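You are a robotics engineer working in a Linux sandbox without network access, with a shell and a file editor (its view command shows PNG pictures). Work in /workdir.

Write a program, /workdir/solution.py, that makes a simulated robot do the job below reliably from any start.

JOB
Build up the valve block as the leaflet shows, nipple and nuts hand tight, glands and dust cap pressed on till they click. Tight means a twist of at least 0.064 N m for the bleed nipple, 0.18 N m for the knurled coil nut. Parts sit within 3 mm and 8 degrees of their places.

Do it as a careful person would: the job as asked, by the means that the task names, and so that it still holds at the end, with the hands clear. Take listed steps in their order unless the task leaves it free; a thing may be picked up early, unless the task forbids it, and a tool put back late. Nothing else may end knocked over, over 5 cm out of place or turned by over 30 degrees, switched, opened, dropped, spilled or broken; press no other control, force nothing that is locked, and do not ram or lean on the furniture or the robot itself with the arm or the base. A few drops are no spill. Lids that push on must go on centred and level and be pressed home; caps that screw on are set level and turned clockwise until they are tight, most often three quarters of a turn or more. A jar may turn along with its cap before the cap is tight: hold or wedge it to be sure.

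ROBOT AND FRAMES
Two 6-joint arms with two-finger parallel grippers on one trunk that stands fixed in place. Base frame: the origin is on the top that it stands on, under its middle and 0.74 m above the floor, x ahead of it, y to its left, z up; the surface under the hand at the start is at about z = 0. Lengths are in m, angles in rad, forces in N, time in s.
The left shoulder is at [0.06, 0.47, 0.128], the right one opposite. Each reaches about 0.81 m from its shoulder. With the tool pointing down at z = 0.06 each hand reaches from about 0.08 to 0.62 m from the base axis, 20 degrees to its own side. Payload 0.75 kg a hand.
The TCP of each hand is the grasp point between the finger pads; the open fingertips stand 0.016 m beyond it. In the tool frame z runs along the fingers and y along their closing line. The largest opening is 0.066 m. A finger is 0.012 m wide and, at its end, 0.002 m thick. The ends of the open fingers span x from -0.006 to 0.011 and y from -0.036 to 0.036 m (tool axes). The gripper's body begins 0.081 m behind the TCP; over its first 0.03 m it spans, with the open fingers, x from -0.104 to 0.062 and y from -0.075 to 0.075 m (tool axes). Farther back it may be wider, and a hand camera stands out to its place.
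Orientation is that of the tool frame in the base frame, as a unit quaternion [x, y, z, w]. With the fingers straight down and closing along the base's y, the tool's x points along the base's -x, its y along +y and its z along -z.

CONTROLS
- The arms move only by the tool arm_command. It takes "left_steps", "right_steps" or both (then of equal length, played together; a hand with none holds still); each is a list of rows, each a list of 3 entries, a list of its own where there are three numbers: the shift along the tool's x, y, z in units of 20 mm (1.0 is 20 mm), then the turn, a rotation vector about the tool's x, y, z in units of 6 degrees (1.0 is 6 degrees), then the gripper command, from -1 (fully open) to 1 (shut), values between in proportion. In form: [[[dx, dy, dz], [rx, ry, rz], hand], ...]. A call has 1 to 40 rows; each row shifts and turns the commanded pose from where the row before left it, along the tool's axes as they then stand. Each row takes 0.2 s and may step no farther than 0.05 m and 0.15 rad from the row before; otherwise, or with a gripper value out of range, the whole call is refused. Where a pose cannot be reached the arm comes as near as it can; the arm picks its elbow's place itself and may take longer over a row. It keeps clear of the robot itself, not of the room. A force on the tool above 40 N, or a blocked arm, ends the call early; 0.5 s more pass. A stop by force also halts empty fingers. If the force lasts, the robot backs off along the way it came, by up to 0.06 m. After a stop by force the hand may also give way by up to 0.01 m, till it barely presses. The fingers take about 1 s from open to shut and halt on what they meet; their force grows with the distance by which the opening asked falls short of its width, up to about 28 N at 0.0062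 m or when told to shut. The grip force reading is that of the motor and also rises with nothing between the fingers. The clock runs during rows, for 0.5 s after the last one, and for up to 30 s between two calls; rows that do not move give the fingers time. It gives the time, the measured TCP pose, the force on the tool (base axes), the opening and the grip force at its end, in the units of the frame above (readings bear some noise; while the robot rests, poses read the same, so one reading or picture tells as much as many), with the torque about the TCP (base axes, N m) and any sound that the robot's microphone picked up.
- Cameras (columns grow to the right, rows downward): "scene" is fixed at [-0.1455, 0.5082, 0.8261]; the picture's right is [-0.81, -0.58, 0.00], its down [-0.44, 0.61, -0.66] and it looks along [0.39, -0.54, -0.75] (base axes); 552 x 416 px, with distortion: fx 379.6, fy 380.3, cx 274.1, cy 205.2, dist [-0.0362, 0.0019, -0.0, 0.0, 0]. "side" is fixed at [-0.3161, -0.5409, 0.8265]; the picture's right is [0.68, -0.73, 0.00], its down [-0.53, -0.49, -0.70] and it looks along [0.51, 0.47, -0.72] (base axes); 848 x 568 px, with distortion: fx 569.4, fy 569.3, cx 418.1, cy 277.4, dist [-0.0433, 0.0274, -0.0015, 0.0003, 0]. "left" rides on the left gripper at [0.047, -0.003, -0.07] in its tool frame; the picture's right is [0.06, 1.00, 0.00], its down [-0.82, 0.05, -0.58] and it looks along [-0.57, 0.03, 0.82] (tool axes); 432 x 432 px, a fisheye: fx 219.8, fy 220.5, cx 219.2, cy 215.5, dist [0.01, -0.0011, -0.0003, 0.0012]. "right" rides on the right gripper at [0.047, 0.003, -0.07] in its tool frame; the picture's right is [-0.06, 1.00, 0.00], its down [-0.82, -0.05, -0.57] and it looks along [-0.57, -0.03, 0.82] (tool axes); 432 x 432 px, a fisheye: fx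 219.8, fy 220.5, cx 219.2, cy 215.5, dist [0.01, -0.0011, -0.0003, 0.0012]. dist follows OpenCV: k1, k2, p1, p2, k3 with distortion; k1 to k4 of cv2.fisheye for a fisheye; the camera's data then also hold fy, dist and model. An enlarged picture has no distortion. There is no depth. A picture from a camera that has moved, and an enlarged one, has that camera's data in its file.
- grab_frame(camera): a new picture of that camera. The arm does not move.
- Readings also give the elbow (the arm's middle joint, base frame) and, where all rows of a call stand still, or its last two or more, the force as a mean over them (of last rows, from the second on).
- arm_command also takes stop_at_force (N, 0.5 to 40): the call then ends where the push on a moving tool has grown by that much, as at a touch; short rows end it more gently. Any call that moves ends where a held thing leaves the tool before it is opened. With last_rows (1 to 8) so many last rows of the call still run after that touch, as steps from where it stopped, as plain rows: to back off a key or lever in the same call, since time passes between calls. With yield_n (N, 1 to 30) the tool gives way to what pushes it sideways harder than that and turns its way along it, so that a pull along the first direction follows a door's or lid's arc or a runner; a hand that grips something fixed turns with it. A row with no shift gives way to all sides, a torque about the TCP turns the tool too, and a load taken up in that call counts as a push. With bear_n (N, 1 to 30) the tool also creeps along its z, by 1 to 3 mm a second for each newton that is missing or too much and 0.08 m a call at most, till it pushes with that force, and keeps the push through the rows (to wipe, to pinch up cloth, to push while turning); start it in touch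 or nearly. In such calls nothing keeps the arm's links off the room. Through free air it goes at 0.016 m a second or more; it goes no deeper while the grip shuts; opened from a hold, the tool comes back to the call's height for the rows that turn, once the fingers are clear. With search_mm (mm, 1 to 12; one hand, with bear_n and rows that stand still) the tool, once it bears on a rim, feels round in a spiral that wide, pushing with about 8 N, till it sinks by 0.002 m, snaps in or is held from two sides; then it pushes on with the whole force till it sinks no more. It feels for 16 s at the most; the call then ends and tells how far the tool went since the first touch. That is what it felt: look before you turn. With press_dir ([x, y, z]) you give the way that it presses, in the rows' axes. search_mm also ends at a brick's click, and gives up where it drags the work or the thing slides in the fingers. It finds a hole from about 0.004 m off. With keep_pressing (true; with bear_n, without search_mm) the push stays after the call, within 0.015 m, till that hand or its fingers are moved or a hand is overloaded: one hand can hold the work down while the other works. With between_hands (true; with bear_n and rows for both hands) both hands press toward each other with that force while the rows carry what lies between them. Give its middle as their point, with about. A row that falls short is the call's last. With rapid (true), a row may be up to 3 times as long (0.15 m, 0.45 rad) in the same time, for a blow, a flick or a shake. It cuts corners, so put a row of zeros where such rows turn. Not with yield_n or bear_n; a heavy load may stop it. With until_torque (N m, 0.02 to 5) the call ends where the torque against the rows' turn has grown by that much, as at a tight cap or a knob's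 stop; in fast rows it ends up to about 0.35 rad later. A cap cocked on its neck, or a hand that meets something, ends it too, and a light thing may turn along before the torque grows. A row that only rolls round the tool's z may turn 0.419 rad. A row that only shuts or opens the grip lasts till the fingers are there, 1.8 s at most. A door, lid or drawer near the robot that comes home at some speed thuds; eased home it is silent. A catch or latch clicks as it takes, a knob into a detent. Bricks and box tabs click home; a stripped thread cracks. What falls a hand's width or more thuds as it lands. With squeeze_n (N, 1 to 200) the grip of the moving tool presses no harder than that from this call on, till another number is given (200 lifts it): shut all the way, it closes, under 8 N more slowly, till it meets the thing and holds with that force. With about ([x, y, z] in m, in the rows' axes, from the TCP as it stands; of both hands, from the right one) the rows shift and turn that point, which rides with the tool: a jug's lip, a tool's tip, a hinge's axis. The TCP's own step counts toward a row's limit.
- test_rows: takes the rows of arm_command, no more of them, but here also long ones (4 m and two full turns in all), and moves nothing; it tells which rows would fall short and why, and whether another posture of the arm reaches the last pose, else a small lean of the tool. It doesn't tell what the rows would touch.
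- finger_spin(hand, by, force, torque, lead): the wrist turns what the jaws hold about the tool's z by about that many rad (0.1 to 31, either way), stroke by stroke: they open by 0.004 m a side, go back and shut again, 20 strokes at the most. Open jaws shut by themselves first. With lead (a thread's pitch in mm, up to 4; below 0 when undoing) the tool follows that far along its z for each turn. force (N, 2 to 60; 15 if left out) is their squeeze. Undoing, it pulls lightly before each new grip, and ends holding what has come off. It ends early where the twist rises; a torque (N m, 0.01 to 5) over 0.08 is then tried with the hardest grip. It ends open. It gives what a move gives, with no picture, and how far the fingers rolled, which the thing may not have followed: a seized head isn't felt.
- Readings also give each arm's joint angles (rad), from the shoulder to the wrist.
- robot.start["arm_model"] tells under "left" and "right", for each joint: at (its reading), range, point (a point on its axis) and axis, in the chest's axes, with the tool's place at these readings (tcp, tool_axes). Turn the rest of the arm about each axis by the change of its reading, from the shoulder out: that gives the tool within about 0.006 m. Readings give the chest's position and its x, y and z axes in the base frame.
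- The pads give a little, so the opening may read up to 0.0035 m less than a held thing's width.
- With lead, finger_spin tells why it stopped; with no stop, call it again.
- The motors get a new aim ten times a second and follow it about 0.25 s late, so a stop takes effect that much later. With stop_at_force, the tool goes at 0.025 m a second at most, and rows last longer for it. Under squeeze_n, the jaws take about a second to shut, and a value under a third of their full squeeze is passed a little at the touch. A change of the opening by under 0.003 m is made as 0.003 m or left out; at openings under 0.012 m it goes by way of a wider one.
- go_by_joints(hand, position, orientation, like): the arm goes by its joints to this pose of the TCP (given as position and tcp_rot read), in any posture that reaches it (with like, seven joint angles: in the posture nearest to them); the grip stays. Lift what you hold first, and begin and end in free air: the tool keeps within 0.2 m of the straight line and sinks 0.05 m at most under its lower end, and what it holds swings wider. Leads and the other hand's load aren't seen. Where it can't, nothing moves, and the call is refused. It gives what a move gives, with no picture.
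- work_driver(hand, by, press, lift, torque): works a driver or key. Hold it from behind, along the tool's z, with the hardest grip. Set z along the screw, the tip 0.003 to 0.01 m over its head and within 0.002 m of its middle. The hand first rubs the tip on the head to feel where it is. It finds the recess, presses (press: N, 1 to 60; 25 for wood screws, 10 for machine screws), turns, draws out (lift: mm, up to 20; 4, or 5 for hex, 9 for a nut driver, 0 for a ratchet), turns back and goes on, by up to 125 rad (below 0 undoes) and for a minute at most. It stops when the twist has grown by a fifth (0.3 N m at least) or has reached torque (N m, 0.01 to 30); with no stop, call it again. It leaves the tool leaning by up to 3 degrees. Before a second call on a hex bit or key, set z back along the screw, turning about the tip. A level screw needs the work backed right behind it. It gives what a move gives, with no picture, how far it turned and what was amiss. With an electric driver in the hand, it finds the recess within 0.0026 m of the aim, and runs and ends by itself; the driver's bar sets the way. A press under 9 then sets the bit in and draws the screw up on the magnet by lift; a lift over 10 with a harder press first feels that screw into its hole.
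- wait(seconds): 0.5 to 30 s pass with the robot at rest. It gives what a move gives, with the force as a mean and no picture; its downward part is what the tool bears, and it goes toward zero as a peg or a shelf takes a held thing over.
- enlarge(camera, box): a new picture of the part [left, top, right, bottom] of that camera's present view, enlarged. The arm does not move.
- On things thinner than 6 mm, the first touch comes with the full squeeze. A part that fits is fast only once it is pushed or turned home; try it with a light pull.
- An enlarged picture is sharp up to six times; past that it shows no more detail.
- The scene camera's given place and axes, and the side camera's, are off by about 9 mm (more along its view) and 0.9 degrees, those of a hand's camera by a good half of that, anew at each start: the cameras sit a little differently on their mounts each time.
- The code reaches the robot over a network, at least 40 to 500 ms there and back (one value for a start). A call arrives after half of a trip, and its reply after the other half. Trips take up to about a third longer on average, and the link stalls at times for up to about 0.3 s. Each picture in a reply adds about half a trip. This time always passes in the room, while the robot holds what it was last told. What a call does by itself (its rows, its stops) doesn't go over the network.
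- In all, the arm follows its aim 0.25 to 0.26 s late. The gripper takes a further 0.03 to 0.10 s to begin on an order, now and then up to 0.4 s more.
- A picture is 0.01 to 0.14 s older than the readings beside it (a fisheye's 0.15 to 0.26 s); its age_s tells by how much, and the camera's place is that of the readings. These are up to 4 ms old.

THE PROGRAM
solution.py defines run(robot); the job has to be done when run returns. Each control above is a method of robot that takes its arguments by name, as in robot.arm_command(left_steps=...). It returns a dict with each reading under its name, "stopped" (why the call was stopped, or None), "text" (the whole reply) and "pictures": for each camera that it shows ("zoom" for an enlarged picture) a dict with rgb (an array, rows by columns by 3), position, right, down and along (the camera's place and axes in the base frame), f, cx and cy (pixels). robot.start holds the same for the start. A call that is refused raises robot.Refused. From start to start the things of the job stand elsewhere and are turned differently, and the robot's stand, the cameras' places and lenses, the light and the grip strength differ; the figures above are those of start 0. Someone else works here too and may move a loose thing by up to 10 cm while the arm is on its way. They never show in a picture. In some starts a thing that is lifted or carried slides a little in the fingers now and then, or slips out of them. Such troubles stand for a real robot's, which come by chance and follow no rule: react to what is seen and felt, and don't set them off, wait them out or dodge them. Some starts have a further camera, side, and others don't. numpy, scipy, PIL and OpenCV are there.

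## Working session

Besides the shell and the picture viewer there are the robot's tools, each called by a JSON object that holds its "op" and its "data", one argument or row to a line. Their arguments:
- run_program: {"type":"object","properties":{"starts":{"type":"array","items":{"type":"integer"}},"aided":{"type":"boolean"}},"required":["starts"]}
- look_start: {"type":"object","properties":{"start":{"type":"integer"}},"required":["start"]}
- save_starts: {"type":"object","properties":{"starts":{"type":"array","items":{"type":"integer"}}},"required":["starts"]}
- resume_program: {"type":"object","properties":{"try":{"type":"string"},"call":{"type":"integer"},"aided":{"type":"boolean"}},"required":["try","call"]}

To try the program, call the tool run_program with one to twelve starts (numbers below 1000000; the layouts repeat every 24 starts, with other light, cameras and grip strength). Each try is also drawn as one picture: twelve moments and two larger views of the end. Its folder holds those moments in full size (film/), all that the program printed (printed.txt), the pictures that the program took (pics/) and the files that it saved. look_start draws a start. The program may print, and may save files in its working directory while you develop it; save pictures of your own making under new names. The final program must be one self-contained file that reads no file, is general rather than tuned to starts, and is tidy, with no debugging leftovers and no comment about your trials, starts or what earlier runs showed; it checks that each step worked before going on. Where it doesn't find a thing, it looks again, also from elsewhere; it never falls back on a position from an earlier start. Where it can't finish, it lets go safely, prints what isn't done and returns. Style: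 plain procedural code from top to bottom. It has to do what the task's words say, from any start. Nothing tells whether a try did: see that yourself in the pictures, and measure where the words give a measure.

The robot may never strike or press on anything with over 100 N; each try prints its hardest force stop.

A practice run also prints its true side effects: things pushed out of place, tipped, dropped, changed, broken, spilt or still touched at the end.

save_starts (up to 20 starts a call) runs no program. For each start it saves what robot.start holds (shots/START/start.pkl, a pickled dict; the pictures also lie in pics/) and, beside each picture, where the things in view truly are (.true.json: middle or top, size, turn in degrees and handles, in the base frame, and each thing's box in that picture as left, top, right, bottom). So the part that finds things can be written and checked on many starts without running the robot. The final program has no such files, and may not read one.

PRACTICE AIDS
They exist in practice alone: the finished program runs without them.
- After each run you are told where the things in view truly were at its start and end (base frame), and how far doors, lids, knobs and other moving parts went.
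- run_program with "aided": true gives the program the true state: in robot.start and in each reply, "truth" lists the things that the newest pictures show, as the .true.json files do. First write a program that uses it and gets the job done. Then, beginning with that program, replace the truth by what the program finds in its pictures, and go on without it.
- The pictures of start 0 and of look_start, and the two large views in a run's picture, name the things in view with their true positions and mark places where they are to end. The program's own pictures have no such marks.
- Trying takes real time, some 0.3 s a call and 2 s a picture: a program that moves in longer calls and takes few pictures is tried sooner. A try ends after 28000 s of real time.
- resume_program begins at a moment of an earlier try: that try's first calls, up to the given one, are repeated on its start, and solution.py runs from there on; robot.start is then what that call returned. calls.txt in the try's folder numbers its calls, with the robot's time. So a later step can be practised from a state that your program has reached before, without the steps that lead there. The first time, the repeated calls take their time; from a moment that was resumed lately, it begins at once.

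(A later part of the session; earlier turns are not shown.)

```bash
cd /workdir && ls -la . src dev && wc -l src/*.py dev/*.py && cat mk.sh
```

```text
.:
total 236
drwxr-xr-x 10 agent agent  4096 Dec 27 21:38 .
drwxr-xr-x 22 root  root   4096 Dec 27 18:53 ..
drwxr-xr-x  2 agent agent  4096 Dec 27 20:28 __pycache__
drwxr-xr-x  2 agent agent  4096 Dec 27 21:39 dev
-rwxr-xr-x  1 agent agent   109 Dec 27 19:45 mk.sh
drwxr-xr-x  2 agent agent  4096 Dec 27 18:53 pics
drwxr-xr-x 23 agent agent  4096 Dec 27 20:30 runs
drwxr-xr-x 16 agent agent  4096 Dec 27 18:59 shots
-rw-r--r--  1 agent agent 66504 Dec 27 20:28 solution.py
drwxr-xr-x  2 agent agent  4096 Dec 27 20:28 src
drwxr-xr-x  3 agent agent  4096 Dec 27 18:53 start0
-rw-r--r--  1 agent agent   315 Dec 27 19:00 t1.py
-rw-r--r--  1 agent agent   403 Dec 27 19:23 t10.py
-rw-r--r--  1 agent agent  3359 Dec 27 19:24 t11.py
-rw-r--r--  1 agent agent  1818 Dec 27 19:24 t12.py
-rw-r--r--  1 agent agent  2275 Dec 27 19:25 t13.py
-rw-r--r--  1 agent agent  1406 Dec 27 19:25 t14.py
-rw-r--r--  1 agent agent  2010 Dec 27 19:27 t15.py
-rw-r--r--  1 agent agent   530 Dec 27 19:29 t16.py
-rw-r--r--  1 agent agent   810 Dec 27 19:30 t17.py
-rw-r--r--  1 agent agent   819 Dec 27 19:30 t18.py
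-rw-r--r--  1 agent agent   432 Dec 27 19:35 t19.py
-rw-r--r--  1 agent agent   425 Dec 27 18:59 t2.py
-rw-r--r--  1 agent agent  1151 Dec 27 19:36 t20.py
-rw-r--r--  1 agent agent  1329 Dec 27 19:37 t21.py
-rw-r--r--  1 agent agent  1211 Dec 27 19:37 t22.py
-rw-r--r--  1 agent agent   964 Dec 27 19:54 t23.py
-rw-r--r--  1 agent agent   702 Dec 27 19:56 t24.py
-rw-r--r--  1 agent agent  1190 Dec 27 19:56 t25.py
-rw-r--r--  1 agent agent   591 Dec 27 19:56 t26.py
-rw-r--r--  1 agent agent   198 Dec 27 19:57 t27.py
-rw-r--r--  1 agent agent  1118 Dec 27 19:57 t28.py
-rw-r--r--  1 agent agent   894 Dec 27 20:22 t29.py
-rw-r--r--  1 agent agent  1247 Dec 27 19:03 t3.py
-rw-r--r--  1 agent agent   529 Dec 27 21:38 t30.py
-rw-r--r--  1 agent agent  1215 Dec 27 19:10 t4.py
-rw-r--r--  1 agent agent  2573 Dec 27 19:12 t5.py
-rw-r--r--  1 agent agent  1245 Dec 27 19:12 t6.py
-rw-r--r--  1 agent agent  1991 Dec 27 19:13 t7.py
-rw-r--r--  1 agent agent  1794 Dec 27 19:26 t8.py
-rw-r--r--  1 agent agent   345 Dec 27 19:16 t9.py
drwxr-xr-x  2 agent agent  4096 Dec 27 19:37 v

dev:
total 76
drwxr-xr-x  2 agent agent 4096 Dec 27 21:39 .
drwxr-xr-x 10 agent agent 4096 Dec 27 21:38 ..
-rw-r--r--  1 agent agent 1244 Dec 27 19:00 base0.py
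-rw-r--r--  1 agent agent 3354 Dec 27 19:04 base1.py
-rw-r--r--  1 agent agent  523 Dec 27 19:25 blk1.py
-rw-r--r--  1 agent agent 3870 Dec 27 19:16 cal1.py
-rw-r--r--  1 agent agent  729 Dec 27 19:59 embed.py
-rw-r--r--  1 agent agent 4055 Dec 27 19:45 exp1.py
-rw-r--r--  1 agent agent 2207 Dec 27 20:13 exp2.py
-rw-r--r--  1 agent agent 1184 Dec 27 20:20 exp3.py
-rw-r--r--  1 agent agent 3219 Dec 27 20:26 exp4.py
-rw-r--r--  1 agent agent 3613 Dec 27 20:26 fake.py
-rw-r--r--  1 agent agent  667 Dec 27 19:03 mont.py
-rw-r--r--  1 agent agent  529 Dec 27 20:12 recs.py
-rw-r--r--  1 agent agent 2201 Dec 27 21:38 show.py
-rw-r--r--  1 agent agent 1174 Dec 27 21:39 stat.py
-rw-r--r--  1 agent agent 5306 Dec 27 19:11 vis1.py
-rw-r--r--  1 agent agent 2036 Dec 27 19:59 wrap.py

src:
total 88
drwxr-xr-x  2 agent agent  4096 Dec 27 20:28 .
drwxr-xr-x 10 agent agent  4096 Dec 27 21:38 ..
-rw-r--r--  1 agent agent  4432 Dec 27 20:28 a_geom.py
-rw-r--r--  1 agent agent 12926 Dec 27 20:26 b_arm.py
-rw-r--r--  1 agent agent 13517 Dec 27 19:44 c_vision.py
-rw-r--r--  1 agent agent  6805 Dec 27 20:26 d_room.py
-rw-r--r--  1 agent agent  4759 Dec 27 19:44 e_block.py
-rw-r--r--  1 agent agent  2364 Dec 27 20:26 f_parts.py
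-rw-r--r--  1 agent agent 16446 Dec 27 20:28 g_handle.py
  126 src/a_geom.py
  301 src/b_arm.py
  265 src/c_vision.py
  137 src/d_room.py
   95 src/e_block.py
   49 src/f_parts.py
  355 src/g_handle.py
   29 dev/base0.py
   67 dev/base1.py
   10 dev/blk1.py
   72 dev/cal1.py
   13 dev/embed.py
   60 dev/exp1.py
   32 dev/exp2.py
   21 dev/exp3.py
   53 dev/exp4.py
   46 dev/fake.py
   12 dev/mont.py
    7 dev/recs.py
   34 dev/show.py
   20 dev/stat.py
   87 dev/vis1.py
   37 dev/wrap.py
 1928 total
#!/bin/bash
cd /workdir; cat src/*.py dev/wrap.py dev/$1.py > solution.py; python3 -m py_compile solution.py
```

```bash
cd /workdir && cat src/a_geom.py src/b_arm.py
```

```text
"""Builds up the disconnect valve block as its leaflet shows.

Each hand camera is first calibrated on the block. The parts are then looked for on the
table and fitted in the leaflet's order. Every part is measured where it stands, again in
the fingers and once more in its place. Lengths are in m, unless a table says mm.
"""
import re

import cv2
import numpy as np
from scipy.spatial.transform import Rotation

MM = 0.001
HANDS = ('left', 'right')

# The block's frame lies on the table under its middle, x toward the nipple, y toward the tubes.
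BLOCK_HALF = (0.086, 0.050)
BLOCK_TOP = 0.050
TUBE_TOP = 0.102
BORES = [(-0.056, -0.025), (-0.002, -0.025)]
PORTS = [(0.056, -0.025)]
TUBES = [(-0.058, 0.025), (0.0, 0.025), (0.058, 0.025)]

# Sizes in mm from a part's own foot. outline: radius and height of its corners; rings: further
# visible circles; rest: height of its foot where it is laid out; tips: height of the fingertips
# when it is held, width: its width there; mouth and seat: height of its foot over the table when
# it first meets its place and when it is home; squeeze: the grip in N.
KINDS = {
    'piston': dict(outline=[(13.9, 0), (14.7, 0.8), (14.7, 17.2), (13.9, 18), (6, 18), (6, 48.5), (4.5, 50)],
                   rings=[(14.7, 6.5), (14.7, 9.5)],
                   rest=0, tips=35, width=12, mouth=50, seat=18, squeeze=200, places=BORES),
    'gland': dict(outline=[(14.5, 0), (14.5, 8), (19, 8), (19, 16), (18, 17)], rings=[(6.4, 17)],
                  rest=0, tips=9.5, width=38, mouth=68, seat=43.3, squeeze=200, places=BORES),
    'nipple': dict(outline=[(5, 0), (5, 9), (7, 9), (7, 20), (6.1, 21), (3.1, 21), (3.1, 24.6), (4.2, 27),
                            (4.2, 28.5), (2.45, 32)], rings=[],
                   rest=21, tips=11.5, width=14, mouth=50, seat=41, squeeze=24, places=PORTS),
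    'cap': dict(outline=[(7.2, 0), (7.2, 12), (5.5, 15)], rings=[],
                rest=0, tips=4, width=14.4, mouth=73, seat=62.3, squeeze=12, places=PORTS),
    'plunger': dict(outline=[(4.2, 0), (5.1, 0.9), (5.1, 45.1), (4.2, 46)], rings=[(5.1, 30), (5.1, 32)],
                    rest=12, tips=34, width=10.2, mouth=102, seat=66, squeeze=200, places=TUBES),
    'seal': dict(outline=[(14, 0), (14, 4), (13, 5)], rings=[(9.2, 5)],
                 rest=30, tips=-1, width=28, mouth=102, seat=50.5, squeeze=12, places=TUBES),
    'coil': dict(outline=[(17.5, 0), (19, 1.5), (19, 38.5), (17.5, 40)], rings=[(9.5, 40), (8.3, 38.8)],
                 rest=0, tips=22, width=38, mouth=102, seat=55, squeeze=200, places=TUBES),
    'nut': dict(outline=[(13, 0), (13, 20.5), (11.5, 22)], rings=[],
                rest=0, tips=4, width=26, mouth=102, seat=95, squeeze=200, places=TUBES),
}

# pitch in mm; turn: rad from the thread's start till it is nearly home; twist: N m that count as
# tight, with a margin; flats: rad between the ways to grip it; tips: the fingertips' height in mm.
THREADS = {
    'nipple': dict(pitch=1.0, turn=35, twist=0.12, flats=np.pi / 3, tips=54.5),
    'nut': dict(pitch=1.5, turn=18, twist=0.21, flats=0.01, tips=101.5),
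}
CLICKING = ('gland', 'cap')

ARM = {}
WORLD = {}


class Trouble(Exception):
    """A step could not be done."""


# ---------------------------------------------------------------- frames

def rot(vector):
    return cv2.Rodrigues(np.asarray(vector, float))[0]


def rot_z(angle):
    return rot([0, 0, angle])


def rotvec(matrix):
    return Rotation.from_matrix(matrix).as_rotvec()


def frame(axes, place):
    pose = np.eye(4)
    pose[:3, :3] = axes
    pose[:3, 3] = place
    return pose


def upright(place, yaw=0.0):
    return frame(rot_z(yaw), place)


def inverse(pose):
    return frame(pose[:3, :3].T, -pose[:3, :3].T @ pose[:3, 3])


def apply(pose, points):
    return np.asarray(points) @ pose[:3, :3].T + pose[:3, 3]


def nudged(pose, change):
    return pose @ frame(rot(change[3:]), change[:3])


def shifted(pose, shift):
    return frame(pose[:3, :3], pose[:3, 3] + shift)


def turned(pose, centre, angle):
    return upright(centre, angle) @ upright(-centre) @ pose


def yaw_of(pose):
    return np.arctan2(pose[1, 0] - pose[0, 1], pose[0, 0] + pose[1, 1])


def tilt_of(pose):
    return np.arccos(np.clip(pose[2, 2], -1, 1))


def wrap(angle, period=2 * np.pi):
    return (angle + period / 2) % period - period / 2


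def squared_up(columns):
    u, _, vt = np.linalg.svd(np.array(columns, float).T)
    return u @ vt


# ---------------------------------------------------------------- arms

JOINTS = [0, 1, 3, 4, 5, 6]
SLIDING = np.array([2.5, 11, 7, 2, 3, 2.5]) * 0.001     # how far a moving joint trails its aim, rad
STICKING = np.array([3, 13, 10, 3, 6, 4]) * 0.001       # how far off its aim a joint may rest, rad
STIFFNESS = np.array([43, 265, 227, 10.4, 37, 10.4])    # N m per rad
PAD = np.array([0.003, 0, 0.016])                       # between the fingertips, in the tool frame
WRIST = 0.2                                             # from the TCP back to the wrist's middle
STRETCH = 0.588                                         # from the shoulder to the wrist at the most
FULLY_OPEN = 0.066


def learn_arms(start):
    chest = np.array(start['chest position'])
    for hand in HANDS:
        model = start['arm_model'][hand]
        axes = np.array(model['axis'])[JOINTS]
        points = np.array(model['point'])[JOINTS] + chest
        tool = frame(squared_up(model['tool_axes']), np.array(model['tcp']) + chest)
        lens = start['pictures'][hand]
        zero = np.array(model['at'])[JOINTS]
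        ARM[hand] = dict(zero=zero, axes=axes / np.linalg.norm(axes, axis=1)[:, None], points=points, tool=tool,
                         limits=np.array(model['range'])[JOINTS], shoulder=points[1], side=np.sign(points[1][1]),
                         lens=lens, mount=inverse(tool) @ camera_pose(lens), error=np.zeros(12),
                         q=zero, aim=zero, drift=np.zeros(6), opening=FULLY_OPEN, reply=start, unsure=True)


def forward(hand, q):
    """Gives the tool's pose as it is read at the joint angles q, and its Jacobian."""
    arm = ARM[hand]
    pose = np.eye(4)
    axes, points = np.empty((6, 3)), np.empty((6, 3))
    for i in range(6):
        axes[i] = pose[:3, :3] @ arm['axes'][i]
        points[i] = apply(pose, arm['points'][i])
        turn = rot(arm['axes'][i] * (q[i] - arm['zero'][i]))
        pose = pose @ frame(turn, arm['points'][i] - turn @ arm['points'][i])
    pose = pose @ arm['tool']
    return pose, np.vstack([np.cross(axes, pose[:3, 3] - points).T, axes.T])


def pose_gap(goal, pose):
    return np.r_[goal[:3, 3] - pose[:3, 3], rotvec(goal[:3, :3] @ pose[:3, :3].T)]


def backward(hand, goal, q):
    """Gives the joint angles near q at which the tool's pose reads as goal."""
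    q = np.array(q, float)
    for _ in range(30):
        pose, jacobian = forward(hand, q)
        step = np.linalg.solve(jacobian.T @ jacobian + 1e-6 * np.eye(6), jacobian.T @ pose_gap(goal, pose))
        q += step * min(1, 0.4 / max(np.abs(step).max(), 1e-9))
        q[2] = max(q[2], 0.2)
        if np.abs(step).max() < 1e-5:
            break
    return q


def true_tool(hand, q=None):
    arm = ARM[hand]
    return forward(hand, (arm['q'] if q is None else q) + arm['error'][:6])[0]


def true_mount(hand):
    return nudged(ARM[hand]['mount'], ARM[hand]['error'][6:])


def bearing(hand, place):
    way = np.asarray(place)[:2] - ARM[hand]['shoulder'][:2]
    return np.arctan2(way[1], way[0])


def roll_of(hand, pose):
    """Gives how far the tool is turned about the vertical, out of the arm's own plane."""
    return wrap(np.arctan2(-pose[0, 1], pose[1, 1]) - bearing(hand, apply(pose, [0, 0, -WRIST])))


def tool_axes(yaw, lean=0.0):
    """Gives the axes of a tool that points down, leant about its closing line."""
    return rot_z(yaw) @ np.diag([-1.0, 1, -1]) @ rot([0, lean, 0])


def joints_for(hand, pose, near=None):
    """Gives the joint readings at which the tool truly has this pose."""
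    arm = ARM[hand]
    if near is None:
        near = [-arm['side'] * bearing(hand, pose[:3, 3]), 0.2, 1.5, 0, 1.4, arm['side'] * roll_of(hand, pose)]
    return backward(hand, pose, near + arm['error'][:6]) - arm['error'][:6]


def reach_left(hand, pose):
    """Gives the room left before the arm is stretched or the wrist is wound up, in m."""
    arm = ARM[hand]
    stretch = np.linalg.norm(apply(pose, [0, 0, -WRIST]) - arm['shoulder'])
    return min(STRETCH - stretch, stretch - 0.125, (2.85 - abs(roll_of(hand, pose))) * 0.1)


def within_reach(hand, pose):
    """Gives the pose, drawn toward the shoulder as far as the arm's length needs."""
    way = apply(pose, [0, 0, -WRIST]) - ARM[hand]['shoulder']
    most = np.sqrt(max((STRETCH - 0.001) ** 2 - way[2] ** 2, 0.01))
    return shifted(pose, np.r_[way[:2] * min(0, most / np.hypot(*way[:2]) - 1), 0])


def take_reply(hand, reply):
    arm = ARM[hand]
    read = frame(Rotation.from_quat(reply[hand + '_tcp_rot']).as_matrix(), reply[hand + '_position'])
    q = np.array(reply[hand + '_joint angles'])[JOINTS]
    pose, jacobian = forward(hand, q)
    weights = 1 / np.array([0.00006] * 3 + [0.0008] * 3)
    system = np.vstack([jacobian * weights[:, None], np.eye(6) / 0.0004])
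    arm['q'] = q + np.linalg.lstsq(system, np.r_[pose_gap(read, pose) * weights, np.zeros(6)], rcond=None)[0]
    arm['reply'] = reply


def sag(hand, q):
    """Gives by how much the joints come to rest beyond their aims under the arm's weight."""
    lever = -forward(hand, q)[1][2]
    return np.array([0, 0.05 * lever[1] - 0.006, 0.035 * lever[2], 0, 0, 0]) + ARM[hand]['drift']


def fix_aim(robot, hand):
    """Makes the pose that the rows count from known again. The hand must be in free air."""
    arm = ARM[hand]
    aim = arm['q'] - sag(hand, arm['q'])
    pose = forward(hand, aim)[0]
    try:
        take_reply(hand, robot.go_by_joints(hand=hand, position=pose[:3, 3].tolist(),
                                            orientation=Rotation.from_matrix(pose[:3, :3]).as_quat().tolist(),
                                            like=arm['reply'][hand + '_joint angles']))
    except robot.Refused:
        return
    arm['aim'] = aim
    arm['unsure'] = False


def rows_for(hand, aims, longest=0.046, widest=0.14):
    """Turns joint aims into rows. Gives them with the aim that each one ends at."""
    arm = ARM[hand]
    grip = 1 - 2 * arm['opening'] / FULLY_OPEN
    rows, passed, last = [], [], arm['aim']
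    pose = forward(hand, last)[0]
    for aim in aims:
        gap = pose_gap(forward(hand, aim)[0], pose)
        turn = max(np.linalg.norm(gap[3:]), np.abs(aim - last).max())
        count = int(max(np.linalg.norm(gap[:3]) / longest, turn / widest)) + 1
        for between in np.linspace(last, aim, count + 1)[1:]:
            after = forward(hand, between)[0]
            step = inverse(pose) @ after
            rows.append([(step[:3, 3] / 0.02).tolist(), (rotvec(step[:3, :3]) / np.radians(6)).tolist(), grip])
            passed.append(between)
            pose = after
        last = aim
    return rows, passed


def play(robot, hand, aims, opening=None, **options):
    """Sends joint aims as rows."""
    arm = ARM[hand]
    if opening is not None:
        arm['opening'] = float(np.clip(opening, 0, FULLY_OPEN))
    rows, passed = rows_for(hand, aims)
    for first in range(0, len(rows), 40):
        reply = robot.arm_command(**{hand + '_steps': rows[first:first + 40]}, **options)
        take_reply(hand, reply)
        arm['aim'] = passed[first:first + 40][-1]
        if reply['stopped'] or 'out of reach' in reply['text']:
            arm['unsure'] = True
        if reply['stopped']:
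            arm['aim'] = arm['q'] - sag(hand, arm['q'])
            raise Trouble(reply['stopped'])


def allowed(robot, hand, pose):
    """Asks the robot whether it would take the tool to this pose and a little nearer to its shoulder."""
    inward = ARM[hand]['shoulder'][:2] - pose[:2, 3]
    q = joints_for(hand, shifted(pose, np.r_[0.006 * inward / np.linalg.norm(inward), 0]))
    rows = rows_for(hand, [joints_for(hand, within_reach(hand, shifted(pose, [0, 0, 0.1]))), q], 0.2, 0.6)[0]
    short = re.search(r'fall short: row ([\d, ]+)', robot.test_rows(**{hand + '_steps': rows})['text'])
    return not short or int(re.findall(r'\d+', short.group(1))[-1]) < len(rows)


def straight(hand, start, end, pace=0.03):
    """Gives joint angles from start to end that keep the TCP on a straight line."""
    a, b = forward(hand, start)[0], forward(hand, end)[0]
    turn = max(np.abs(end - start).max(), np.linalg.norm(pose_gap(b, a)[3:]))
    count = int(max(np.linalg.norm(b[:3, 3] - a[:3, 3]) / pace, turn / 0.115)) + 2
    evenly = np.arange(1, count + 1) / count
    way, bend = [], 0
    for share in evenly - 0.5 * np.sin(2 * np.pi * evenly) / (2 * np.pi) * min(1, 6 / count):
        guess = start + (end - start) * share
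        pose = frame(forward(hand, guess)[0][:3, :3], a[:3, 3] + (b[:3, 3] - a[:3, 3]) * share)
        way.append(backward(hand, pose, guess + bend))
        bend = way[-1] - guess
    return way


def follow(robot, hand, way, push=0.0, opening=None, **options):
    """Moves through the joint angles of way, ahead of weight and friction, bearing down with push N."""
    aims, last = [], ARM[hand]['q']
    moving = np.zeros(6)
    for q in way:
        moving = np.clip(moving + (q - last) / 0.003, -1, 1)
        load = -forward(hand, q)[1][2] * push / STIFFNESS
        aims.append(q - sag(hand, q) + SLIDING * np.clip(moving + load / 0.003, -1, 1) + load)
        last = q
    play(robot, hand, aims, opening, **options)


def go(robot, hand, pose, pace=0.03, **options):
    """Moves the tool straight to a pose nearby."""
    q = ARM[hand]['q']
    follow(robot, hand, straight(hand, q, joints_for(hand, pose, q), pace), **options)


def shiver(robot, hand, goal, joints):
    """Frees these joints from friction with a fading shiver about goal, and learns how far off they rest."""
    arm = ARM[hand]
    middle = goal - sag(hand, goal)
    swings = [middle + STICKING * joints * size * (-1) ** i for i, size in enumerate(np.linspace(2.0, 0.6, 12))]
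    play(robot, hand, swings + [middle])
    note('shiver', hand=hand, q=arm['q'], middle=middle, goal=goal, joints=joints)
    arm['drift'] = np.clip(arm['drift'] + (arm['q'] - goal) * joints * [0.5, 0.7, 0.7, 0.5, 0.5, 0.5], -0.03, 0.03)


def miss_of(hand, goal, point):
    return apply(true_tool(hand), point) - apply(true_tool(hand, goal), point)


def settle(robot, hand, goal, point, aside, above, tries=3):
    """Brings a point of the tool to within so much of where it is at the joint angles goal."""
    for _ in range(tries):
        miss = miss_of(hand, goal, point)
        if np.hypot(*miss[:2]) < aside and abs(miss[2]) < above:
            break
        shiver(robot, hand, goal, np.ones(6))


def creep(robot, hand, goal, point, aside, above, tries=4):
    """Does the same without shivering, by moving the aims on by what is missing."""
    arm = ARM[hand]
    for _ in range(tries):
        miss = miss_of(hand, goal, point)
        if np.hypot(*miss[:2]) < aside and abs(miss[2]) < above:
            break
        missing = goal - arm['q']
        way = np.sign(missing) * (np.abs(missing) > 0.002)
        ahead = goal - sag(hand, goal) + SLIDING * way
        onward = arm['aim'] + 0.7 * missing * np.abs(way)
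        play(robot, hand, [np.where((ahead - onward) * way > 0, ahead, onward)] * 2)


def point_speeds(hand, q, point):
    """Gives where a point of the tool is and how it moves with each joint."""
    pose, jacobian = forward(hand, q + ARM[hand]['error'][:6])
    lever = pose[:3, :3] @ point
    return pose[:3, 3] + lever, jacobian[:3] + np.cross(jacobian[3:].T, lever).T


def swung_to(hand, q, point, height):
    """Gives the joint angles at which the shoulder alone has brought a point of the tool to this height."""
    q = q.copy()
    for _ in range(3):
        place, speeds = point_speeds(hand, q, point)
        q[1] += (height - place[2]) / speeds[2, 1]
    return q


def take_aim(robot, hand, point, spot):
    """Bends the wrist till the shoulder alone would bring a point of the tool down on spot."""
    arm = ARM[hand]
    for attempt in range(9):
        place, speeds = point_speeds(hand, swung_to(hand, arm['q'], point, spot[2]), point)
        missing = (spot - place)[:2]
        if np.linalg.norm(missing) < 0.0003 + 0.00004 * attempt:
            break
        goal = arm['q'].copy()
        goal[3:5] += np.linalg.solve(speeds[:2, 3:5], missing)
        shiver(robot, hand, goal, np.array([0, 0, 0, 1, 1, 0]))
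    note('aim', tries=attempt, missing=missing)


def ease(robot, hand):
    """Takes back whatever the hand presses with."""
    q = ARM[hand]['q']
    play(robot, hand, [q - sag(hand, q)] * 2)


def bear_down(robot, hand, force):
    """Presses straight down with about this force, or pulls up if it is below zero."""
    q = ARM[hand]['q']
    load = -forward(hand, q)[1][2] / STIFFNESS * force
    rest = q - sag(hand, q) + SLIDING * np.sign(load) * (np.abs(load) > 0.001)
    play(robot, hand, [rest + load * share for share in (0.3, 0.55, 0.75, 0.9, 1, 1)])


def set_fingers(robot, hand, opening, **options):
    play(robot, hand, [ARM[hand]['aim']], opening, **options)
    return ARM[hand]['reply'][hand + '_opening']
```

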